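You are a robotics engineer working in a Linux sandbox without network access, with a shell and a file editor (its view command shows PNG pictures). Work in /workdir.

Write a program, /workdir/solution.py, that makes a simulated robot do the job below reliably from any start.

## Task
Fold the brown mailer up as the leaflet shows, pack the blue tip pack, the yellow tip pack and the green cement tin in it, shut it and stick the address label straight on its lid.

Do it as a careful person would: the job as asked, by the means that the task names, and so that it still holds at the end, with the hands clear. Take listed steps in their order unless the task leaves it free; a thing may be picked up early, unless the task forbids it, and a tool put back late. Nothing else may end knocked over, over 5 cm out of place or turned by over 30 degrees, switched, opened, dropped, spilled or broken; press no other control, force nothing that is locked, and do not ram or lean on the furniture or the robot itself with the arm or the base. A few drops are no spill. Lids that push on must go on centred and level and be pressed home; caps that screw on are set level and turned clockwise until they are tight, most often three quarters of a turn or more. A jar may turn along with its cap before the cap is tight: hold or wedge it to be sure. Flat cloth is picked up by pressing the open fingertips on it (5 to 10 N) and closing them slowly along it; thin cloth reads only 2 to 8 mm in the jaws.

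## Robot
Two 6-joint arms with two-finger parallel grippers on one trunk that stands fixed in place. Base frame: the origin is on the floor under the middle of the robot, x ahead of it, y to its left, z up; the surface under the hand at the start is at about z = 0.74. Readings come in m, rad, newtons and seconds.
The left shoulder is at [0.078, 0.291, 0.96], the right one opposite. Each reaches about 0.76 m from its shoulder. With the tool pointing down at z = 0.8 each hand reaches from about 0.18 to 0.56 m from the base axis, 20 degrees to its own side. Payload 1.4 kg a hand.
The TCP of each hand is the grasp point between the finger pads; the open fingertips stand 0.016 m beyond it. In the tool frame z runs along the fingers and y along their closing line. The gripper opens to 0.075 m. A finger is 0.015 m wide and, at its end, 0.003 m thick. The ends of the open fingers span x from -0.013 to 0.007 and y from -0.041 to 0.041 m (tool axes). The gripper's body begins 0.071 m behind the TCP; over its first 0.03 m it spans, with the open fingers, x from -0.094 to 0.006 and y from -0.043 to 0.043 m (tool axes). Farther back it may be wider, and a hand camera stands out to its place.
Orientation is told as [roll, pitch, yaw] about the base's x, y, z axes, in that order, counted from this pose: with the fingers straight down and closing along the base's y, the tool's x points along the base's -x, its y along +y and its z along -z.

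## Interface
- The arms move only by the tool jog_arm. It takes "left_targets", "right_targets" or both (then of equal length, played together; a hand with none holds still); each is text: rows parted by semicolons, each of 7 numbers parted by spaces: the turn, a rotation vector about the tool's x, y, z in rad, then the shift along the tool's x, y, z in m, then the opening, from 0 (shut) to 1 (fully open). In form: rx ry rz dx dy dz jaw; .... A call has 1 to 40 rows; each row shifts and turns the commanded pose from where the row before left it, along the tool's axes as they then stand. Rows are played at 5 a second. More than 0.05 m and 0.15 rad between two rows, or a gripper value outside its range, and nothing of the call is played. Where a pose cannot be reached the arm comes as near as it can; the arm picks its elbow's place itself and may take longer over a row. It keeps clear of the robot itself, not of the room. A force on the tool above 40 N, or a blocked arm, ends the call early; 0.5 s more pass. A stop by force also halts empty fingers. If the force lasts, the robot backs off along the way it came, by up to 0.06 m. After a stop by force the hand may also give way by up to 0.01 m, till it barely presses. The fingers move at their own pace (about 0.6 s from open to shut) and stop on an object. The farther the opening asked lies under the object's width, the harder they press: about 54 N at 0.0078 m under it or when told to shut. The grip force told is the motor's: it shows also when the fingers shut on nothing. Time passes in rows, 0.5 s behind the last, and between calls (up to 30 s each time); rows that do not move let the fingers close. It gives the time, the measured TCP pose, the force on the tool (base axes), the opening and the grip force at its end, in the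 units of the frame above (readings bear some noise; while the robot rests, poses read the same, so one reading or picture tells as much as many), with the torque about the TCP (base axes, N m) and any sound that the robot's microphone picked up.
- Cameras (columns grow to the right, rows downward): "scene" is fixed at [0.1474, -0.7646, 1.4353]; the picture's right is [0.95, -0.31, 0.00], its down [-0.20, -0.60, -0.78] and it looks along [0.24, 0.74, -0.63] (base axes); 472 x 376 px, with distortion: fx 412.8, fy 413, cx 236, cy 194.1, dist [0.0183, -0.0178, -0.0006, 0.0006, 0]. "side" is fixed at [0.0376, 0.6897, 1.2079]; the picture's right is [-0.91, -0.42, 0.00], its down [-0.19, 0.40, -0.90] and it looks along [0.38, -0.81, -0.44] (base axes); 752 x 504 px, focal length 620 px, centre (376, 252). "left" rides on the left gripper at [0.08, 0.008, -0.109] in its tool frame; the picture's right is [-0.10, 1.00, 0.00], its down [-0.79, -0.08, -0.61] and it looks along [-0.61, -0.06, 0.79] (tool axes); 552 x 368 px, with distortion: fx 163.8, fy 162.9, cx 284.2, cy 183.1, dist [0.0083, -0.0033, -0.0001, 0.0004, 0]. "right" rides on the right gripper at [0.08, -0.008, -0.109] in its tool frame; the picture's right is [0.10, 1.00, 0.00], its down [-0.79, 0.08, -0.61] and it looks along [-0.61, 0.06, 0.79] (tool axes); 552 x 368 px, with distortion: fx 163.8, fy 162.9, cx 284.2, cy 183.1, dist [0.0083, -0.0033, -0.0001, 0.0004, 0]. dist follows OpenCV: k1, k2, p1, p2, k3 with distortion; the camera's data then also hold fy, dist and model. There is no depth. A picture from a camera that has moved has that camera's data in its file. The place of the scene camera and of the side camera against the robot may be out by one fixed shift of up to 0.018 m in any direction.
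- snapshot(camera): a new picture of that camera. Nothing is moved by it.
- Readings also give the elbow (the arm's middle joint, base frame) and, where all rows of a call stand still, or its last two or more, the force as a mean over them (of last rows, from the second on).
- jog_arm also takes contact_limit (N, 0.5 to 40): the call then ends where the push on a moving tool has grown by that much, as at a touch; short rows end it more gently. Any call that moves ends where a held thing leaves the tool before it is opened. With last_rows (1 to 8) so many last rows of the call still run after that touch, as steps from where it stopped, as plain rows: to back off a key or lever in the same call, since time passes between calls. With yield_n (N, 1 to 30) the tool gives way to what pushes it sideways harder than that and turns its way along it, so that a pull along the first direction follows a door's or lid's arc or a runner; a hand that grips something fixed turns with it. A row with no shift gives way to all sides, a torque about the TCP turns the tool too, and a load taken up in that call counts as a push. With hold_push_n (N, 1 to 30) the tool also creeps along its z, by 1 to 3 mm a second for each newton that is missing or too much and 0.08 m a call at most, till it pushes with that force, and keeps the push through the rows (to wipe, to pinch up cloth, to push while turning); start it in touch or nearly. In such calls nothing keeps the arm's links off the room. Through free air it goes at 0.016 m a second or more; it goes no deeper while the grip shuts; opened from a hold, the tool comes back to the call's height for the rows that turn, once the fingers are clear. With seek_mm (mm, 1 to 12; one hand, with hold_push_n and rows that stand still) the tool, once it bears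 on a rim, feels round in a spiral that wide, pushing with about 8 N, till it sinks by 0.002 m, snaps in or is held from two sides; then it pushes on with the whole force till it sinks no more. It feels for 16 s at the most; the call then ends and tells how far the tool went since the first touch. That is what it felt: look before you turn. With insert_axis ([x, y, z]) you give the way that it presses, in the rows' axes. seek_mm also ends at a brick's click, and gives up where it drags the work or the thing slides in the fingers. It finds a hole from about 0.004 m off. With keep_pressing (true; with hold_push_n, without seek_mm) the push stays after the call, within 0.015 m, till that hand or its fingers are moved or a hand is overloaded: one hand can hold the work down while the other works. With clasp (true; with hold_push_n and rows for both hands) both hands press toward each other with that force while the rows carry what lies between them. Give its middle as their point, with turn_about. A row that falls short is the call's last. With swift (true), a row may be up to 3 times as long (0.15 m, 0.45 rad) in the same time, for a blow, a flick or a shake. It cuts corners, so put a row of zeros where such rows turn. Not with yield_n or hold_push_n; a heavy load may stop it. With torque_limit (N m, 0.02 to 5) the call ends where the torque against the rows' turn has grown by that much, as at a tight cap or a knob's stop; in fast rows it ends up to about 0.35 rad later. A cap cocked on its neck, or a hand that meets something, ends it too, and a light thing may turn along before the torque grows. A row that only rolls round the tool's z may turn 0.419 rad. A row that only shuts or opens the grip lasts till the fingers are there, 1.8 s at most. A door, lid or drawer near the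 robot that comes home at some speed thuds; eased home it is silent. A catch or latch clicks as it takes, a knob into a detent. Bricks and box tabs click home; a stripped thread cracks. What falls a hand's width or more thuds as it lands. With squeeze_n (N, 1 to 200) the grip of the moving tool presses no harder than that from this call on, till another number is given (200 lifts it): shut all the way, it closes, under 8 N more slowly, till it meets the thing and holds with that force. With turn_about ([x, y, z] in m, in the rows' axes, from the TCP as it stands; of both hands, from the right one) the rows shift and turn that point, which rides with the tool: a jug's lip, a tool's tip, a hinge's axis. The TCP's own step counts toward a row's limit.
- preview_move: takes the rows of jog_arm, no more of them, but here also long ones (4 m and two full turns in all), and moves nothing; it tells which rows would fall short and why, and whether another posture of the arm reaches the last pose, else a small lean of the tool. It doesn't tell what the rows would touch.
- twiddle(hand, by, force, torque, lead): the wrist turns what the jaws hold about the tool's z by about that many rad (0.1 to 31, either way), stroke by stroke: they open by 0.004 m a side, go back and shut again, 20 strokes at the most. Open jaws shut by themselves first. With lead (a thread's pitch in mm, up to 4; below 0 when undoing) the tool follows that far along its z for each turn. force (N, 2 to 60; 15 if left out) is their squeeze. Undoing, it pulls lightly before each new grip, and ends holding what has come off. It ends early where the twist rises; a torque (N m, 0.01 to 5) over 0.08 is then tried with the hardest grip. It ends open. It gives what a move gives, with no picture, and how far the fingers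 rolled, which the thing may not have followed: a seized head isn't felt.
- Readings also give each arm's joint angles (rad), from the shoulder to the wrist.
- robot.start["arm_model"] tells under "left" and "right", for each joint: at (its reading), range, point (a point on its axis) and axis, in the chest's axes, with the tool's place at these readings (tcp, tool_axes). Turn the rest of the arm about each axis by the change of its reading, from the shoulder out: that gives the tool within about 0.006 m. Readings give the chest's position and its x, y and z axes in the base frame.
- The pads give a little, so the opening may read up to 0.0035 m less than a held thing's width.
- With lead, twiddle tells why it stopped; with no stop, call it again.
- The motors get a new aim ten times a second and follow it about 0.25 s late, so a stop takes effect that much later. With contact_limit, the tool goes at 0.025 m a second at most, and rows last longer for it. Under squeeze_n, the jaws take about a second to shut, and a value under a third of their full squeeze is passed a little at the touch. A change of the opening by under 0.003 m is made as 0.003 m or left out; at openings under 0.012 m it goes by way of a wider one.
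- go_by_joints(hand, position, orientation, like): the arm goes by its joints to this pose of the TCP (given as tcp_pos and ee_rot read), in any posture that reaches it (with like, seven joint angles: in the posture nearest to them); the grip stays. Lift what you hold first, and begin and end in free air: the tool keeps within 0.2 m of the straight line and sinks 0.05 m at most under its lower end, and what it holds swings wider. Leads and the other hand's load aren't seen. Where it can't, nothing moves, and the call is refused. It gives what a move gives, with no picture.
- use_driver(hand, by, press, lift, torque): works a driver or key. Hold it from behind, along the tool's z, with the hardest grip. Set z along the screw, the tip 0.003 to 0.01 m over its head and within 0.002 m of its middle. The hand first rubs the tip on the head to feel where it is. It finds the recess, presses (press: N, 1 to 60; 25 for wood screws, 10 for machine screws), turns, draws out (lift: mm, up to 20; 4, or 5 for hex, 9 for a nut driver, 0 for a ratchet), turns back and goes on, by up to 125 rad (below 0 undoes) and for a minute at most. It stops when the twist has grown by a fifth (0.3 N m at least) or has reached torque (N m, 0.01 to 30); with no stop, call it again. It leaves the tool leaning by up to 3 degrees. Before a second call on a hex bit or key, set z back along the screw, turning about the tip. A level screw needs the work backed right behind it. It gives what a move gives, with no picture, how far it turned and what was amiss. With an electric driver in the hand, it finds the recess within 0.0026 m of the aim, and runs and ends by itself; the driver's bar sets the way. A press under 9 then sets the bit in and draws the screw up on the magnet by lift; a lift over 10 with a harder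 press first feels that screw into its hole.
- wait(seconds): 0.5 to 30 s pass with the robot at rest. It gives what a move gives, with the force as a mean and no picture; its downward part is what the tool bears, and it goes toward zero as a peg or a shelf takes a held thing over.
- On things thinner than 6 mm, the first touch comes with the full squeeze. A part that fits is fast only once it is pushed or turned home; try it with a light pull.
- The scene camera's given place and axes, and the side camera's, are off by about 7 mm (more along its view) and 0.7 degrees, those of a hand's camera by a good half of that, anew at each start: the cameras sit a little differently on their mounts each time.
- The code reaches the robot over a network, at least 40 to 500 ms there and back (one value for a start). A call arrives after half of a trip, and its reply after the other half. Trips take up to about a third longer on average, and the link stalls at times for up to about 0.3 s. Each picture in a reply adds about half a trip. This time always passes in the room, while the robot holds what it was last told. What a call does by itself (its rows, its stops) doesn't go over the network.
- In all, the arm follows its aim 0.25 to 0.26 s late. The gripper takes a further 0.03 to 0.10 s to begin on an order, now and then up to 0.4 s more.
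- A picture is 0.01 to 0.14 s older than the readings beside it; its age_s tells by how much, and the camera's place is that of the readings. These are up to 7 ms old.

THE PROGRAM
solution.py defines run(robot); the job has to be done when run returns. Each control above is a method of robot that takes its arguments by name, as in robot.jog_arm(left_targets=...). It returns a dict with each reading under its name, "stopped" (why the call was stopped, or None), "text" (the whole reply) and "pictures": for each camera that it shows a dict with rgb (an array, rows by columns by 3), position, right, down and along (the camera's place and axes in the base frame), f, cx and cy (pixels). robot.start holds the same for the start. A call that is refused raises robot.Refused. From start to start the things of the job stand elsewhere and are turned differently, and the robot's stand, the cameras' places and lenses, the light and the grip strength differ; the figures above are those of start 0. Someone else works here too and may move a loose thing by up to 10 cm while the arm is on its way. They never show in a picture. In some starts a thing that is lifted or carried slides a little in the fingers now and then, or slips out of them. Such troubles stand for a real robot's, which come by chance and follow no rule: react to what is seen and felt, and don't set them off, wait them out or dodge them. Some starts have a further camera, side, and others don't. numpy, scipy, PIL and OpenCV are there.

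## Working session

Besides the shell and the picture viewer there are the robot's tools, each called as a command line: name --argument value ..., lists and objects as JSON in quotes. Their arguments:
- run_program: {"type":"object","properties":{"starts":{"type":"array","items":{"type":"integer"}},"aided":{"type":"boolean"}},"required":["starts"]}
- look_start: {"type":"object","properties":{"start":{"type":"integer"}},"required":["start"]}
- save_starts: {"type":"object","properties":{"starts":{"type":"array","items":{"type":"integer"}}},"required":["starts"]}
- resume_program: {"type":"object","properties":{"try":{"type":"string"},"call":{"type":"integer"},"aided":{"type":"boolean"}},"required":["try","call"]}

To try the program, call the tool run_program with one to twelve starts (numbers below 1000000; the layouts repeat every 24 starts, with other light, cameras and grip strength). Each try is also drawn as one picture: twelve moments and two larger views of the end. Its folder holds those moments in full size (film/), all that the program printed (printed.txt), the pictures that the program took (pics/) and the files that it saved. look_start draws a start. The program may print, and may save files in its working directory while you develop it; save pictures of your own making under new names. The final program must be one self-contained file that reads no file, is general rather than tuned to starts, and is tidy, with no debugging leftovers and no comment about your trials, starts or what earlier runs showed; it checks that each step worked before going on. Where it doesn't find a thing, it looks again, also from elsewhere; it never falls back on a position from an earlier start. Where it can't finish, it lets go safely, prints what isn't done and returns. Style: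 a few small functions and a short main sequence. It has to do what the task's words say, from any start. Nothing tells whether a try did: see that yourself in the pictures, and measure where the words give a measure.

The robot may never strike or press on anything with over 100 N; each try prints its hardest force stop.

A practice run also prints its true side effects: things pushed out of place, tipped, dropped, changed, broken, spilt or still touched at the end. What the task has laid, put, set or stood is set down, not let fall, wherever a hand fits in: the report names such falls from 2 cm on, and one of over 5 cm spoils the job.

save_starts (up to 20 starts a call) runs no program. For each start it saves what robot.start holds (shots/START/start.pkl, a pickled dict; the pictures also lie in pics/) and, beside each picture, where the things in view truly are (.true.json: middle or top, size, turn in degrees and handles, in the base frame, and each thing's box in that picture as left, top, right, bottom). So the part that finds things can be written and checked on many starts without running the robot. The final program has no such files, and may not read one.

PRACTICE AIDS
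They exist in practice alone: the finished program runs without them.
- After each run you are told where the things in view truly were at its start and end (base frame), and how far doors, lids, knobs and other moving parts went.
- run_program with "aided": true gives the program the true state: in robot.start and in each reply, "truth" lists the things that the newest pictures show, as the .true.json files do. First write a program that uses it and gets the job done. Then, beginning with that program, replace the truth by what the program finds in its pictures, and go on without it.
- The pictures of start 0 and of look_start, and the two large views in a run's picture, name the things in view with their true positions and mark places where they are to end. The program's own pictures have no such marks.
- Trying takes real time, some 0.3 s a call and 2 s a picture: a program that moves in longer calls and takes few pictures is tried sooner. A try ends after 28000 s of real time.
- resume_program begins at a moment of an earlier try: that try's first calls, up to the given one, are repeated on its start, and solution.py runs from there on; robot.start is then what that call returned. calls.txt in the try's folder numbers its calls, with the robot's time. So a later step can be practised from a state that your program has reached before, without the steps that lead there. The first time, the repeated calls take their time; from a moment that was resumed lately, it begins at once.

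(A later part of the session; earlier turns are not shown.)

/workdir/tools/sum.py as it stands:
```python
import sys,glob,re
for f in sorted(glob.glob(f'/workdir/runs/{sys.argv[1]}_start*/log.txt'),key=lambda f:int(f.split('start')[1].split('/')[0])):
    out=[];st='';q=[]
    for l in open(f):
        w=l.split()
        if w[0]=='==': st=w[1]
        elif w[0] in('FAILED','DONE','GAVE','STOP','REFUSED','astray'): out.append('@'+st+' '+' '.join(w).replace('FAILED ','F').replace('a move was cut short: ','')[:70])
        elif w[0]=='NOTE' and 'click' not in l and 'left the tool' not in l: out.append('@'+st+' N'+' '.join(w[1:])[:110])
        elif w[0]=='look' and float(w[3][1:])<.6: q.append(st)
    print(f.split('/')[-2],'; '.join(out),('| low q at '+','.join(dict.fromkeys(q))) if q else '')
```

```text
truly, at the end (base frame, m): brown mailer middle [0.437, -0.001, 0.741], turned -49.0 degrees; address label middle [0.45, -0.018, 0.815], turned -49.0 degrees; brown mailer left wall top middle [0.375, 0.071, 0.814], turned to 90.5 degrees (shut 90.0, open 0.0); brown mailer left outer wall middle [0.373, 0.073, 0.778], turned to 89.6 degrees (shut 90.0, open 0.0); brown mailer left lid wing middle [0.382, 0.066, 0.785], turned to 89.7 degrees (shut 90.0, open 0.0); brown mailer left inner wall middle [0.378, 0.068, 0.779], turned to 88.9 degrees (shut 90.0, open 0.0); brown mailer left front ear middle [0.351, 0.05, 0.777], turned to 89.5 degrees (shut 90.0, open 0.0); brown mailer right front ear middle [0.476, -0.094, 0.777], turned to 89.5 degrees (shut 90.0, open 0.0); brown mailer right wall top middle [0.5, -0.073, 0.814], turned to 90.7 degrees (shut 90.0, open 0.0); brown mailer front wall middle [0.394, -0.038, 0.778], turned to 89.3 degrees (shut 90.0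, open 0.0); brown mailer tuck flap middle [0.397, -0.037, 0.777], turned to 88.3 degrees (shut 90.0, open 0.0); white dye bottle middle [0.385, -0.58, 0.782], turned -90.0 degrees; label feeder middle [0.594, -0.334, 0.777], turned -58.0 degrees; brown mailer right lid wing middle [0.496, -0.066, 0.785], turned to 89.2 degrees (shut 90.0, open 0.0); brown mailer right outer wall middle [0.502, -0.076, 0.778], turned to 89.6 degrees (shut 90.0, open 0.0); brown mailer right inner wall middle [0.497, -0.07, 0.778], turned to 88.7 degrees (shut 90.0, open 0.0)
truly, parts that move: brown mailer right inner wall turns from 90 (shut) to 0 (open) degrees: 0 at the start, 0 to 138.8 on the way, 88.7 at the end; brown mailer right front ear turns from 90 (shut) to 0 (open) degrees: -0 at the start, -7 to 157.2 on the way, 89.5 at the end; brown mailer right wall top turns from 90 (shut) to 0 (open) degrees: 0 at the start, -3.5 to 95 on the way, 90.7 at the end; brown mailer right outer wall turns from 90 (shut) to 0 (open) degrees: -0 at the start, -0 to 90.4 on the way, 89.6 at the end; brown mailer front wall turns from 90 (shut) to 0 (open) degrees: -0 at the start, -0 to 138.2 on the way, 89.3 at the end; brown mailer right back ear turns from 90 (shut) to 0 (open) degrees: 0 at the start, 0 to 172 on the way, 89.5 at the end; brown mailer back wall turns from 90 (shut) to 0 (open) degrees: -0 at the start, -0 to 91.1 on the way, 91 at the end; brown mailer left wall top turns from 90 (shut) to 0 (open) degrees: 0 at the start, -1.5 to 94.9 on the way, 90.5 at the end

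start 96: the program ran to its end; ended at 1263 s after 787 calls; force stops 0; side effects: none; picture: runs/138_start96/film.png
truly, at the start (base frame, m): brown mailer middle [0.39, -0.083, 0.741], turned -34.0 degrees; blue tip pack middle [0.248, 0.186, 0.749], turned -69.0 degrees; brown mailer inside top [0.392, -0.08, 0.743], turned -34.0 degrees; yellow tip pack middle [0.379, 0.224, 0.749], turned 100.0 degrees; green cement tin middle [0.645, 0.208, 0.748], turned 44.0 degrees; address label middle [0.302, -0.386, 0.815], turned -101.0 degrees; brown mailer left back ear middle [0.342, 0.06, 0.741], turned to 0.0 degrees (shut 90.0, open 0.0); brown mailer left lid wing middle [0.398, 0.133, 0.741], turned to 0.0 degrees (shut 90.0, open 0.0); brown mailer left wall top middle [0.245, 0.014, 0.741], turned to 0.0 degrees (shut 90.0, open 0.0); brown mailer left outer wall middle [0.278, -0.008, 0.741], turned to -0.0 degrees (shut 90.0, open 0.0); brown mailer left inner wall middle [0.213, 0.036, 0.741], turned to 0.0 degrees (shut 90.0, open 0.0); brown mailer back wall middle [0.442, -0.006, 0.741], turned to -0.0 degrees (shut 90.0, open 0.0); brown mailer left front ear middle [0.239, -0.092, 0.741], turned to -0.0 degrees (shut 90.0, open 0.0); brown mailer lid middle [0.493, 0.07, 0.741], turned to -0.0 degrees (shut 90.0, open 0.0); brown mailer front wall middle [0.338, -0.16, 0.741], turned to 0.0 degrees (shut 90.0, open 0.0); brown mailer tuck flap middle [0.542, 0.142, 0.741], turned to -0.0 degrees (shut 90.0, open 0.0)
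truly, at the end (base frame, m): address label middle [0.4, -0.024, 0.815], turned -88.0 degrees; label feeder middle [0.328, -0.391, 0.777], turned -101.0 degrees; brown mailer left wall top middle [0.398, 0.093, 0.814], turned to 91.8 degrees (shut 90.0, open 0.0); brown mailer right wall top middle [0.404, -0.098, 0.814], turned to 91.0 degrees (shut 90.0, open 0.0); brown mailer right front ear middle [0.373, -0.099, 0.777], turned to 89.5 degrees (shut 90.0, open 0.0); brown mailer left outer wall middle [0.398, 0.096, 0.778], turned to 89.6 degrees (shut 90.0, open 0.0); brown mailer right outer wall middle [0.404, -0.101, 0.778], turned to 89.6 degrees (shut 90.0, open 0.0); brown mailer left inner wall middle [0.398, 0.089, 0.778], turned to 87.6 degrees (shut 90.0, open 0.0); brown mailer right lid wing middle [0.406, -0.089, 0.785], turned to 90.6 degrees (shut 90.0, open 0.0); brown mailer right inner wall middle [0.404, -0.094, 0.778], turned to 88.5 degrees (shut 90.0, open 0.0); brown mailer lid middle [0.401, -0.003, 0.812], turned to 91.4 degrees (shut 90.0, open 0.0); brown mailer front wall middle [0.344, -0.005, 0.778], turned to 89.3 degrees (shut 90.0, open 0.0); brown mailer tuck flap middle [0.347, -0.004, 0.777], turned to 88.3 degrees (shut 90.0, open 0.0); white dye bottle middle [0.285, -0.63, 0.782], turned -90.0 degrees; brown mailer back wall middle [0.457, -0.001, 0.778], turned to 91.0 degrees (shut 90.0, open 0.0); dauber brush middle [0.395, -0.63, 0.778], turned 90.0 degrees
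truly, parts that move: brown mailer left back ear turns from 90 (shut) to 0 (open) degrees: 0 at the start, 0 to 172 on the way, 89.5 at the end; brown mailer left lid wing turns from 90 (shut) to 0 (open) degrees: 0 at the start, 0 to 165.1 on the way, 89.2 at the end; brown mailer left wall top turns from 90 (shut) to 0 (open) degrees: 0 at the start, -1.6 to 94.2 on the way, 91.8 at the end; brown mailer left outer wall turns from 90 (shut) to 0 (open) degrees: -0 at the start, -0 to 90.4 on the way, 89.6 at the end; brown mailer left inner wall turns from 90 (shut) to 0 (open) degrees: 0 at the start, 0 to 135.8 on the way, 87.6 at the end; brown mailer back wall turns from 90 (shut) to 0 (open) degrees: -0 at the start, -0 to 91.1 on the way, 91 at the end; brown mailer left front ear turns from 90 (shut) to 0 (open) degrees: -0 at the start, -9.1 to 156.2 on the way, 89.5 at the end; brown mailer lid turns from 90 (shut) to 0 (open) degrees: -0 at the start, -1.6 to 91.5 on the way, 91.4 at the end
Trying again, as a move was cut short: out of reach.
Trying again, as the yellow tip pack has moved.
Trying again, as the blue tip pack has moved.
Trying again, as the yellow tip pack has moved.

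start 97: the program ran to its end; ended at 1195 s after 700 calls; force stops 1, the hardest at 40 N; side effects: none; picture: runs/138_start97/film.png
truly, at the start (base frame, m): brown mailer middle [0.319, -0.118, 0.741], turned -102.0 degrees; blue tip pack middle [0.465, 0.061, 0.749], turned -6.0 degrees; brown mailer inside top [0.323, -0.119, 0.743], turned -102.0 degrees; yellow tip pack middle [0.243, 0.206, 0.749], turned -55.0 degrees; green cement tin middle [0.582, 0.113, 0.748], turned 31.0 degrees; address label middle [0.361, -0.481, 0.815], turned -68.0 degrees; brown mailer right outer wall middle [0.291, -0.25, 0.741], turned to -0.0 degrees (shut 90.0, open 0.0); brown mailer right back ear middle [0.384, -0.255, 0.741], turned to 0.0 degrees (shut 90.0, open 0.0); brown mailer left front ear middle [0.254, 0.018, 0.741], turned to -0.0 degrees (shut 90.0, open 0.0); brown mailer right wall top middle [0.283, -0.289, 0.741], turned to 0.0 degrees (shut 90.0, open 0.0); brown mailer back wall middle [0.41, -0.137, 0.741], turned to -0.0 degrees (shut 90.0, open 0.0); brown mailer left wall top middle [0.355, 0.053, 0.741], turned to 0.0 degrees (shut 90.0, open 0.0); brown mailer left inner wall middle [0.363, 0.091, 0.741], turned to 0.0 degrees (shut 90.0, open 0.0); brown mailer left outer wall middle [0.347, 0.014, 0.741], turned to -0.0 degrees (shut 90.0, open 0.0); brown mailer right inner wall middle [0.275, -0.328, 0.741], turned to 0.0 degrees (shut 90.0, open 0.0); brown mailer right front ear middle [0.205, -0.217, 0.741], turned to -0.0 degrees (shut 90.0, open 0.0)
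truly, at the end (base frame, m): address label middle [0.451, -0.015, 0.815], turned -53.0 degrees; label feeder middle [0.385, -0.471, 0.777], turned -68.0 degrees; brown mailer left wall top middle [0.379, 0.076, 0.814], turned to 90.7 degrees (shut 90.0, open 0.0); brown mailer left outer wall middle [0.377, 0.079, 0.778], turned to 89.6 degrees (shut 90.0, open 0.0); brown mailer left lid wing middle [0.386, 0.071, 0.785], turned to 90.2 degrees (shut 90.0, open 0.0); brown mailer left inner wall middle [0.381, 0.073, 0.778], turned to 88.7 degrees (shut 90.0, open 0.0); brown mailer left front ear middle [0.354, 0.057, 0.777], turned to 89.5 degrees (shut 90.0, open 0.0); brown mailer right front ear middle [0.47, -0.094, 0.777], turned to 89.5 degrees (shut 90.0, open 0.0); brown mailer right wall top middle [0.496, -0.075, 0.814], turned to 91.6 degrees (shut 90.0, open 0.0); brown mailer front wall middle [0.392, -0.034, 0.778], turned to 89.3 degrees (shut 90.0, open 0.0); brown mailer tuck flap middle [0.395, -0.032, 0.777], turned to 88.3 degrees (shut 90.0, open 0.0); brown mailer right lid wing middle [0.492, -0.067, 0.785], turned to 89.2 degrees (shut 90.0, open 0.0); brown mailer right outer wall middle [0.498, -0.077, 0.778], turned to 89.6 degrees (shut 90.0, open 0.0); brown mailer right inner wall middle [0.493, -0.072, 0.778], turned to 87.9 degrees (shut 90.0, open 0.0); brown mailer lid middle [0.437, 0.001, 0.812], turned to 91.4 degrees (shut 90.0, open 0.0); brown mailer back wall middle [0.481, 0.035, 0.778], turned to 91.0 degrees (shut 90.0, open 0.0)
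truly, parts that move: brown mailer right outer wall turns from 90 (shut) to 0 (open) degrees: -0 at the start, -0 to 90.4 on the way, 89.6 at the end; brown mailer right back ear turns from 90 (shut) to 0 (open) degrees: 0 at the start, 0 to 172 on the way, 89.5 at the end; brown mailer left front ear turns from 90 (shut) to 0 (open) degrees: -0 at the start, -9.1 to 156.6 on the way, 89.5 at the end; brown mailer right wall top turns from 90 (shut) to 0 (open) degrees: 0 at the start, -0.2 to 94.9 on the way, 91.6 at the end; brown mailer back wall turns from 90 (shut) to 0 (open) degrees: -0 at the start, -0.1 to 91.1 on the way, 91 at the end; brown mailer left wall top turns from 90 (shut) to 0 (open) degrees: 0 at the start, -1.9 to 94.9 on the way, 90.7 at the end; brown mailer left inner wall turns from 90 (shut) to 0 (open) degrees: 0 at the start, 0 to 136.5 on the way, 88.7 at the end; brown mailer left outer wall turns from 90 (shut) to 0 (open) degrees: -0 at the start, -0 to 90.4 on the way, 89.6 at the end
Trying again, as a move was cut short: stopped in row 10 (left hand): the force on the tool passed its limit at 40 N (the readings are from after the stop); the commanded pose is now the measured one.

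start 98: the program ran to its end; ended at 988 s after 658 calls; force stops 0; side effects: none; picture: runs/138_start98/film.png
truly, at the start (base frame, m): brown mailer middle [0.364, -0.092, 0.741], turned -98.0 degrees; blue tip pack middle [0.382, 0.242, 0.749], turned 2.0 degrees; brown mailer inside top [0.368, -0.093, 0.743], turned -98.0 degrees; yellow tip pack middle [0.493, 0.205, 0.749], turned 78.0 degrees; green cement tin middle [0.645, 0.051, 0.748], turned 116.0 degrees; address label middle [0.514, -0.36, 0.815], turned -84.0 degrees; brown mailer front wall middle [0.272, -0.078, 0.741], turned to -0.0 degrees (shut 90.0, open 0.0); brown mailer right front ear middle [0.256, -0.198, 0.741], turned to -0.0 degrees (shut 90.0, open 0.0); brown mailer right outer wall middle [0.344, -0.226, 0.741], turned to -0.0 degrees (shut 90.0, open 0.0); brown mailer right wall top middle [0.338, -0.265, 0.741], turned to 0.0 degrees (shut 90.0, open 0.0); brown mailer back wall middle [0.456, -0.106, 0.741], turned to -0.0 degrees (shut 90.0, open 0.0); brown mailer right back ear middle [0.437, -0.224, 0.741], turned to 0.0 degrees (shut 90.0, open 0.0); brown mailer right inner wall middle [0.333, -0.304, 0.741], turned to 0.0 degrees (shut 90.0, open 0.0); brown mailer left front ear middle [0.291, 0.04, 0.741], turned to -0.0 degrees (shut 90.0, open 0.0); brown mailer left outer wall middle [0.384, 0.041, 0.741], turned to -0.0 degrees (shut 90.0, open 0.0); brown mailer left back ear middle [0.472, 0.013, 0.741], turned to 0.0 degrees (shut 90.0, open 0.0)
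truly, at the end (base frame, m): address label middle [0.39, -0.023, 0.815], turned -91.0 degrees; brown mailer right wall top middle [0.391, -0.102, 0.814], turned to 92.1 degrees (shut 90.0, open 0.0); brown mailer left wall top middle [0.393, 0.088, 0.814], turned to 91.9 degrees (shut 90.0, open 0.0); brown mailer right front ear middle [0.36, -0.102, 0.777], turned to 89.5 degrees (shut 90.0, open 0.0); brown mailer right outer wall middle [0.391, -0.106, 0.778], turned to 89.6 degrees (shut 90.0, open 0.0); brown mailer right lid wing middle [0.393, -0.094, 0.785], turned to 89.2 degrees (shut 90.0, open 0.0); brown mailer right inner wall middle [0.391, -0.098, 0.778], turned to 87.3 degrees (shut 90.0, open 0.0); brown mailer left outer wall middle [0.393, 0.091, 0.778], turned to 89.6 degrees (shut 90.0, open 0.0); brown mailer left inner wall middle [0.393, 0.084, 0.778], turned to 87.5 degrees (shut 90.0, open 0.0); label feeder middle [0.539, -0.357, 0.777], turned -84.0 degrees; brown mailer lid middle [0.392, -0.007, 0.812], turned to 91.4 degrees (shut 90.0, open 0.0); brown mailer front wall middle [0.335, -0.007, 0.778], turned to 89.3 degrees (shut 90.0, open 0.0); brown mailer tuck flap middle [0.338, -0.007, 0.777], turned to 88.3 degrees (shut 90.0, open 0.0); brown mailer back wall middle [0.448, -0.007, 0.778], turned to 91.0 degrees (shut 90.0, open 0.0); white dye bottle middle [0.335, -0.63, 0.782], turned -90.0 degrees; dauber brush middle [0.445, -0.63, 0.778], turned 90.0 degrees
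truly, parts that move: brown mailer front wall turns from 90 (shut) to 0 (open) degrees: -0 at the start, -0 to 137.9 on the way, 89.3 at the end; brown mailer right front ear turns from 90 (shut) to 0 (open) degrees: -0 at the start, -5.8 to 155.6 on the way, 89.5 at the end; brown mailer right outer wall turns from 90 (shut) to 0 (open) degrees: -0 at the start, -0 to 90.7 on the way, 89.6 at the end; brown mailer right wall top turns from 90 (shut) to 0 (open) degrees: 0 at the start, -3.7 to 94.9 on the way, 92.1 at the end; brown mailer back wall turns from 90 (shut) to 0 (open) degrees: -0 at the start, -0 to 91.1 on the way, 91 at the end; brown mailer right back ear turns from 90 (shut) to 0 (open) degrees: 0 at the start, 0 to 172 on the way, 89.5 at the end; brown mailer right inner wall turns from 90 (shut) to 0 (open) degrees: 0 at the start, 0 to 138.3 on the way, 87.3 at the end; brown mailer left front ear turns from 90 (shut) to 0 (open) degrees: -0 at the start, -5.1 to 155.9 on the way, 89.5 at the end

start 99: the program ran to its end; ended at 1049 s after 658 calls; force stops 0; side effects: none; picture: runs/138_start99/film.png
truly, at the start (base frame, m): brown mailer middle [0.407, -0.13, 0.741], turned -81.0 degrees; blue tip pack middle [0.632, 0.129, 0.749], turned 15.0 degrees; brown mailer inside top [0.411, -0.129, 0.743], turned -81.0 degrees; yellow tip pack middle [0.52, 0.126, 0.749], turned -113.0 degrees; green cement tin middle [0.325, 0.174, 0.748], turned 109.0 degrees; address label middle [0.447, -0.474, 0.815], turned -85.0 degrees; brown mailer front wall middle [0.315, -0.145, 0.741], turned to -0.0 degrees (shut 90.0, open 0.0); brown mailer right front ear middle [0.336, -0.263, 0.741], turned to -0.0 degrees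 (shut 90.0, open 0.0); brown mailer left front ear middle [0.297, -0.026, 0.741], turned to -0.0 degrees (shut 90.0, open 0.0); brown mailer right outer wall middle [0.428, -0.263, 0.741], turned to -0.0 degrees (shut 90.0, open 0.0); brown mailer right wall top middle [0.435, -0.302, 0.741], turned to 0.0 degrees (shut 90.0, open 0.0); brown mailer left outer wall middle [0.385, 0.004, 0.741], turned to -0.0 degrees (shut 90.0, open 0.0); brown mailer right inner wall middle [0.441, -0.341, 0.741], turned to 0.0 degrees (shut 90.0, open 0.0); brown mailer back wall middle [0.499, -0.115, 0.741], turned to -0.0 degrees (shut 90.0, open 0.0); brown mailer right back ear middle [0.516, -0.234, 0.741], turned to 0.0 degrees (shut 90.0, open 0.0); brown mailer left wall top middle [0.378, 0.043, 0.741], turned to 0.0 degrees (shut 90.0, open 0.0)
truly, at the end (base frame, m): address label middle [0.44, -0.013, 0.815], turned -49.0 degrees; brown mailer left wall top middle [0.363, 0.075, 0.814], turned to 90.6 degrees (shut 90.0, open 0.0); brown mailer left outer wall middle [0.361, 0.077, 0.778], turned to 89.6 degrees (shut 90.0, open 0.0); brown mailer left lid wing middle [0.37, 0.07, 0.785], turned to 90.5 degrees (shut 90.0, open 0.0); brown mailer left inner wall middle [0.365, 0.072, 0.778], turned to 88.8 degrees (shut 90.0, open 0.0); brown mailer left front ear middle [0.339, 0.054, 0.777], turned to 89.5 degrees (shut 90.0, open 0.0); label feeder middle [0.473, -0.472, 0.777], turned -85.0 degrees; brown mailer front wall middle [0.383, -0.034, 0.778], turned to 89.3 degrees (shut 90.0, open 0.0); brown mailer right wall top middle [0.488, -0.068, 0.815], turned to 89.8 degrees (shut 90.0, open 0.0); brown mailer tuck flap middle [0.385, -0.032, 0.777],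 turned to 88.3 degrees (shut 90.0, open 0.0); brown mailer right lid wing middle [0.484, -0.061, 0.785], turned to 90.3 degrees (shut 90.0, open 0.0); brown mailer right outer wall middle [0.49, -0.071, 0.778], turned to 89.6 degrees (shut 90.0, open 0.0); brown mailer right inner wall middle [0.486, -0.066, 0.779], turned to 89.6 degrees (shut 90.0, open 0.0); brown mailer lid middle [0.426, 0.003, 0.812], turned to 91.4 degrees (shut 90.0, open 0.0); brown mailer back wall middle [0.468, 0.04, 0.778], turned to 91.0 degrees (shut 90.0, open 0.0); white dye bottle middle [0.335, -0.68, 0.782], turned -90.0 degrees
truly, parts that move: brown mailer front wall turns from 90 (shut) to 0 (open) degrees: -0 at the start, -0 to 138.6 on the way, 89.3 at the end; brown mailer right front ear turns from 90 (shut) to 0 (open) degrees: -0 at the start, -7.9 to 156.7 on the way, 89.5 at the end; brown mailer left front ear turns from 90 (shut) to 0 (open) degrees: -0 at the start, -6.8 to 157 on the way, 89.5 at the end; brown mailer right outer wall turns from 90 (shut) to 0 (open) degrees: -0 at the start, -0 to 90.4 on the way, 89.6 at the end; brown mailer right wall top turns from 90 (shut) to 0 (open) degrees: 0 at the start, -0.4 to 94.7 on the way, 89.8 at the end; brown mailer left outer wall turns from 90 (shut) to 0 (open) degrees: -0 at the start, -0 to 90.4 on the way, 89.6 at the end; brown mailer right inner wall turns from 90 (shut) to 0 (open) degrees: 0 at the start, 0 to 135.5 on the way, 89.6 at the end; brown mailer back wall turns from 90 (shut) to 0 (open) degrees: -0 at the start, -0 to 91.1 on the way, 91 at the end

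start 100: the program ran to its end; ended at 1044 s after 613 calls; force stops 0; side effects: none; picture: runs/138_start100/film.png
truly, at the start (base frame, m): brown mailer middle [0.399, 0.005, 0.741], turned -79.0 degrees; blue tip pack middle [0.419, 0.318, 0.749], turned -8.0 degrees; brown mailer inside top [0.403, 0.006, 0.743], turned -79.0 degrees; yellow tip pack middle [0.644, 0.246, 0.749], turned -16.0 degrees; green cement tin middle [0.537, 0.261, 0.748], turned 4.0 degrees; address label middle [0.339, -0.369, 0.815], turned -90.0 degrees; brown mailer right front ear middle [0.333, -0.131, 0.741], turned to -0.0 degrees (shut 90.0, open 0.0); brown mailer front wall middle [0.308, -0.013, 0.741], turned to -0.0 degrees (shut 90.0, open 0.0); brown mailer right outer wall middle [0.426, -0.127, 0.741], turned to -0.0 degrees (shut 90.0, open 0.0); brown mailer right wall top middle [0.434, -0.167, 0.741], turned to 0.0 degrees (shut 90.0, open 0.0); brown mailer right inner wall middle [0.442, -0.205, 0.741], turned to 0.0 degrees (shut 90.0, open 0.0); brown mailer left front ear middle [0.286, 0.105, 0.741], turned to -0.0 degrees (shut 90.0, open 0.0); brown mailer right back ear middle [0.513, -0.095, 0.741], turned to 0.0 degrees (shut 90.0, open 0.0); brown mailer back wall middle [0.491, 0.023, 0.741], turned to -0.0 degrees (shut 90.0, open 0.0); brown mailer left outer wall middle [0.373, 0.137, 0.741], turned to -0.0 degrees (shut 90.0, open 0.0); brown mailer left wall top middle [0.365, 0.176, 0.741], turned to 0.0 degrees (shut 90.0, open 0.0)
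truly, at the end (base frame, m): address label middle [0.381, -0.022, 0.815], turned -88.0 degrees; label feeder middle [0.365, -0.369, 0.777], turned -90.0 degrees; brown mailer right wall top middle [0.388, -0.097, 0.814], turned to 92.2 degrees (shut 90.0, open 0.0); brown mailer left wall top middle [0.38, 0.094, 0.814], turned to 92.0 degrees (shut 90.0, open 0.0); brown mailer right front ear middle [0.356, -0.098, 0.777], turned to 89.5 degrees (shut 90.0, open 0.0); brown mailer right outer wall middle [0.388, -0.1, 0.778], turned to 89.6 degrees (shut 90.0, open 0.0); brown mailer left outer wall middle [0.38, 0.097, 0.778], turned to 89.6 degrees (shut 90.0, open 0.0); brown mailer right lid wing middle [0.389, -0.089, 0.785], turned to 89.2 degrees (shut 90.0, open 0.0); brown mailer right inner wall middle [0.387, -0.093, 0.778], turned to 87.2 degrees (shut 90.0, open 0.0); brown mailer left inner wall middle [0.381, 0.09, 0.778], turned to 87.4 degrees (shut 90.0, open 0.0); white dye bottle middle [0.335, -0.58, 0.782], turned -90.0 degrees; brown mailer lid middle [0.384, -0.001, 0.812], turned to 91.4 degrees (shut 90.0, open 0.0); brown mailer front wall middle [0.327, -0.004, 0.778], turned to 89.3 degrees (shut 90.0, open 0.0); brown mailer tuck flap middle [0.33, -0.004, 0.777], turned to 88.2 degrees (shut 90.0, open 0.0); dauber brush middle [0.445, -0.58, 0.778], turned 90.0 degrees; brown mailer back wall middle [0.44, 0.001, 0.778], turned to 91.0 degrees (shut 90.0, open 0.0)
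truly, parts that move: brown mailer right front ear turns from 90 (shut) to 0 (open) degrees: -0 at the start, -9.9 to 156.5 on the way, 89.5 at the end; brown mailer front wall turns from 90 (shut) to 0 (open) degrees: -0 at the start, -0 to 139.7 on the way, 89.3 at the end; brown mailer right outer wall turns from 90 (shut) to 0 (open) degrees: -0 at the start, -0 to 90.4 on the way, 89.6 at the end; brown mailer right wall top turns from 90 (shut) to 0 (open) degrees: 0 at the start, -3.5 to 94.9 on the way, 92.2 at the end; brown mailer right inner wall turns from 90 (shut) to 0 (open) degrees: 0 at the start, 0 to 137.9 on the way, 87.2 at the end; brown mailer left front ear turns from 90 (shut) to 0 (open) degrees: -0 at the start, -8.5 to 156.3 on the way, 89.5 at the end; brown mailer right back ear turns from 90 (shut) to 0 (open) degrees: 0 at the start, 0 to 172 on the way, 89.5 at the end; brown mailer back wall turns from 90 (shut) to 0 (open) degrees: -0 at the start, -0.1 to 91.1 on the way, 91 at the end

start 101: the program ran to its end; ended at 1058 s after 686 calls; force stops 0; side effects: none; picture: runs/138_start101/film.png
truly, at the start (base frame, m): brown mailer middle [0.422, -0.037, 0.741], turned -154.0 degrees; blue tip pack middle [0.289, 0.188, 0.749], turned -139.0 degrees; brown mailer inside top [0.424, -0.041, 0.743], turned -154.0 degrees; yellow tip pack middle [0.421, 0.225, 0.749], turned -107.0 degrees; green cement tin middle [0.513, 0.22, 0.748], turned -75.0 degrees; address label middle [0.27, -0.394, 0.815], turned -78.0 degrees; brown mailer right outer wall middle [0.3, -0.096, 0.741], turned to -0.0 degrees (shut 90.0, open 0.0); brown mailer right wall top middle [0.265, -0.114, 0.741], turned to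 0.0 degrees (shut 90.0, open 0.0); brown mailer right back ear middle [0.354, -0.172, 0.741], turned to 0.0 degrees (shut 90.0, open 0.0); brown mailer right inner wall middle [0.229, -0.131, 0.741], turned to 0.0 degrees (shut 90.0, open 0.0); brown mailer right front ear middle [0.274, -0.008, 0.741], turned to -0.0 degrees (shut 90.0, open 0.0); brown mailer back wall middle [0.463, -0.121, 0.741], turned to -0.0 degrees (shut 90.0, open 0.0); brown mailer front wall middle [0.381, 0.046, 0.741], turned to 0.0 degrees (shut 90.0, open 0.0); brown mailer right lid wing middle [0.4, -0.253, 0.741], turned to 0.0 degrees (shut 90.0, open 0.0); brown mailer lid middle [0.502, -0.203, 0.741], turned to -0.0 degrees (shut 90.0, open 0.0); brown mailer left front ear middle [0.49, 0.097, 0.741], turned to -0.0 degrees (shut 90.0, open 0.0)
truly, at the end (base frame, m): address label middle [0.447, -0.017, 0.815], turned -47.0 degrees; label feeder middle [0.296, -0.389, 0.777], turned -78.0 degrees; brown mailer left wall top middle [0.371, 0.068, 0.814], turned to 91.0 degrees (shut 90.0, open 0.0); brown mailer left outer wall middle [0.368, 0.071, 0.778], turned to 89.6 degrees (shut 90.0, open 0.0); brown mailer left lid wing middle [0.377, 0.064, 0.785], turned to 89.2 degrees (shut 90.0, open 0.0); brown mailer left inner wall middle [0.373, 0.065, 0.778], turned to 88.4 degrees (shut 90.0, open 0.0); brown mailer front wall middle [0.394, -0.04, 0.778], turned to 89.4 degrees (shut 90.0, open 0.0); brown mailer tuck flap middle [0.396, -0.038, 0.777], turned to 88.2 degrees (shut 90.0, open 0.0); brown mailer right wall top middle [0.5, -0.071, 0.814], turned to 91.4 degrees (shut 90.0, open 0.0); brown mailer right lid wing middle [0.496, -0.064, 0.785], turned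 to 89.2 degrees (shut 90.0, open 0.0); brown mailer right outer wall middle [0.502, -0.074, 0.778], turned to 89.6 degrees (shut 90.0, open 0.0); brown mailer right inner wall middle [0.497, -0.069, 0.778], turned to 88.1 degrees (shut 90.0, open 0.0); brown mailer lid middle [0.436, -0.001, 0.812], turned to 91.4 degrees (shut 90.0, open 0.0); brown mailer back wall middle [0.476, 0.036, 0.778], turned to 91.0 degrees (shut 90.0, open 0.0); white dye bottle middle [0.285, -0.63, 0.782], turned -90.0 degrees; dauber brush middle [0.395, -0.63, 0.778], turned 90.0 degrees
truly, parts that move: brown mailer right outer wall turns from 90 (shut) to 0 (open) degrees: -0 at the start, -0 to 90.5 on the way, 89.6 at the end; brown mailer right wall top turns from 90 (shut) to 0 (open) degrees: 0 at the start, 0 to 94.9 on the way, 91.4 at the end; brown mailer right back ear turns from 90 (shut) to 0 (open) degrees: 0 at the start, 0 to 172 on the way, 89.5 at the end; brown mailer right inner wall turns from 90 (shut) to 0 (open) degrees: 0 at the start, 0 to 136.2 on the way, 88.1 at the end; brown mailer right front ear turns from 90 (shut) to 0 (open) degrees: -0 at the start, -8.2 to 156.5 on the way, 89.5 at the end; brown mailer back wall turns from 90 (shut) to 0 (open) degrees: -0 at the start, -0 to 91.1 on the way, 91 at the end; brown mailer front wall turns from 90 (shut) to 0 (open) degrees: 0 at the start, 0 to 139 on the way, 89.4 at the end; brown mailer right lid wing turns from 90 (shut) to 0 (open) degrees: 0 at the start, 0 to 166 on the way, 89.2 at the end
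```

```bash
cd /workdir; python3 tools/sum.py 138 | cut -c1-330; for s in $(seq 90 101); do echo -n "$s: "; grep -hE "^  (label|ajar|inside)" runs/138_start$s/log.txt | tr '\n' ' ' | sed 's/inside//g; s/tip pack//g; s/cement tin//g; s/\([0-9]\.[0-9][0-9]\)[0-9]*/\1/g; s/np.float[0-9]*//g; s/  */ /g'; echo; done
```

```text
138_start90 @12 astray 300 l [-96 89 80] d[0 -1 1] F[0 -1 1] w30.0 | [408 7 742] -88 t; @18 astray 518 r [116 -23 204] d[0 0 -2] F[0 0 -1] w14.0 | [405 -6 741] -8; @22 astray 632 l [33 23 213] d[28 9 -1] F[-5 -1 2] w74.8 |; @22 DONE 990.4 
138_start91 @7 astray 157 l [-161 85 31] d[-3 -2 1] F[0 -1 1] w45.0; @20 astray 573 r [76 -11 122] d[-1 -1 -4] F[0 0 2] w30.1 | [437 1 741] -48; @21 astray 613 l [16 31 104] d[-4 -1 -2] F[-1 0 1] w39.4 | [439 2 741] -48; @22 astray 637 l [46 31 192] d[38 13 -24] F[-10 0 8] w75.1 | [438 2 741] -; @22 DONE 1080.2 
138_start92 @1 astray 25 r [70 14 166] d[3 -3 -4] F[0 -1 3] w75.1; @10 astray 290 l [-247 2 84] d[-1 2 2] F[0 0 -2] w44.9; @13 astray 374 r [206 14 139] d[-4 3 1] F[3 -3 4] w0.0 | [395 1 742] -88 t; @20 astray 610 l [17 23 133] d[1 6 3] F[1 0 -2] w75.1 | [413 1 741] -93 ti; @22 DONE 1116.7 
138_start93 @1 F41 the flat mailer is not to be made out; @12 astray 377 l [-92 91 81] d[0 1 3] F[0 1 -2] w30.0 | [397 -10 742] -87 ; @22 DONE 1255.3 | low q at 1
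138_start94 @12 astray 314 l [-99 91 82] d[0 1 3] F[0 0 -2] w29.9 | [391 -10 742] -92 ; @20 astray 607 l [5 47 134] d[6 10 1] F[0 -1 -1] w40.3 | [411 -2 741] -87 ; @22 DONE 969.2 
138_start95 @10 astray 253 r [1 1 48] d[1 1 0] F[1 -1 0] w30.0; @22 DONE 975.8 
138_start96 @3 N57 left hand out of reach, approached as far as the arm can: row 17 (row 17: the arm would meet the robot's bo; @3 F59 out of reach; @3 F72 the yellow tip pack has moved; @3 F123 the blue tip pack has moved; @12 astray 423 l [-95 92 85] d[0 1 6] F[0 0 -1] w30.0 | [387 -13 741] -88 ; @15 F556 the yellow tip pack h
138_start97 @1 astray 29 r [-65 153 141] d[2 0 1] F[1 -1 1] w74.9; @3 astray 56 l [-209 97 63] d[-1 -2 0] F[0 0 1] w22.3; @4 N112 stopped in row 10 (left hand): the force on the tool passed its limit at 40 N (the readings are from after; @4 F114 stopped in row 10 (left hand): the force on the tool passed its l; @11 astray 347 r 
138_start98 @5 astray 164 l [-62 42 50] d[2 -4 -3] F[-1 0 2] w30.1; @16 astray 487 l [-136 277 64] d[-3 4 2] F[1 2 -1] w20.9 | [395 -6 741] -9; @22 DONE 987.9 
138_start99 @22 astray 636 l [18 -30 121] d[-2 0 -2] F[-1 -1 1] w39.6 |; @22 DONE 1048.7 
138_start100 @9 astray 227 r [109 88 75] d[-1 1 -5] F[0 0 1] w30.3; @22 DONE 1043.4 
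138_start101 @7 astray 217 r [68 95 56] d[-3 -1 4] F[1 0 0] w30.0; @22 astray 673 l [21 0 77] d[1 0 1] F[-1 0 1] w75.0 |; @22 astray 681 l [31 21 219] d[24 7 2] F[-4 -1 1] w75.0 |; @22 DONE 1057.9 
90:  blue 0.08 yellow 0.07 green 0.12 ajar [(-6.0), (0.0), (-13.8)] label [23. -1.1 0. ] 2495.07 
91:  blue 0.07 green 0.09 yellow 0.09 ajar [(-6.2), (-19.0), (-2.0)] label [18.9 0.4 -0.8] 2657.71 
92:  yellow 0.09 green 0.09 blue 0.08 ajar [(-5.1), (0.0), (-20.6)] label [22.2 -2.1 -0.4] 1943.31 
93:  blue 0.07 green 0.11 yellow 0.09 ajar [(-5.6), (-13.7), (0.0)] label [20.2 -1.5 -0.6] 1661.88 
94:  green 0.12 yellow 0.07 blue 0.09 ajar [(-4.6), (0.0), (-2.0)] label [22.1 -0.6 0.9] 2780.42 
95:  blue 0.07 yellow 0.07 green 0.13 ajar [(-4.6), (-25.5), (-2.6)] label [20. -1.5 0.2] 2248.11 
96:  blue 0.05 yellow 0.07 green 0.13 ajar [(-7.0), (-3.0), (-14.5)] label [21.9 -2.6 -0.2] 2222.67 
97:  blue 0.07 green 0.10 yellow 0.09 ajar [(-4.4), (0.0), (-1.8)] label [20.7 0.4 -0.2] 3253.78 
98:  yellow 0.09 blue 0.06 green 0.13 ajar [(-8.5), (0.0), (-8.0)] label [16.6 -3.2 -0.4] 1950.85 
99:  green 0.12 blue 0.06 yellow 0.09 ajar [(-6.0), (0.0), (-8.5)] label [21.5 1.3 -0.2] 2819.58 
100:  blue 0.07 green 0.07 yellow 0.09 ajar [(-4.9), (-10.0), (-7.2)] label [21.9 -5.2 0. ] 1898.89 
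101:  yellow 0.08 green 0.09 blue 0.09 ajar [(-6.3), (-6.9), (1.0)] label [19.2 -1.9 -0.2] 2469.74 
```

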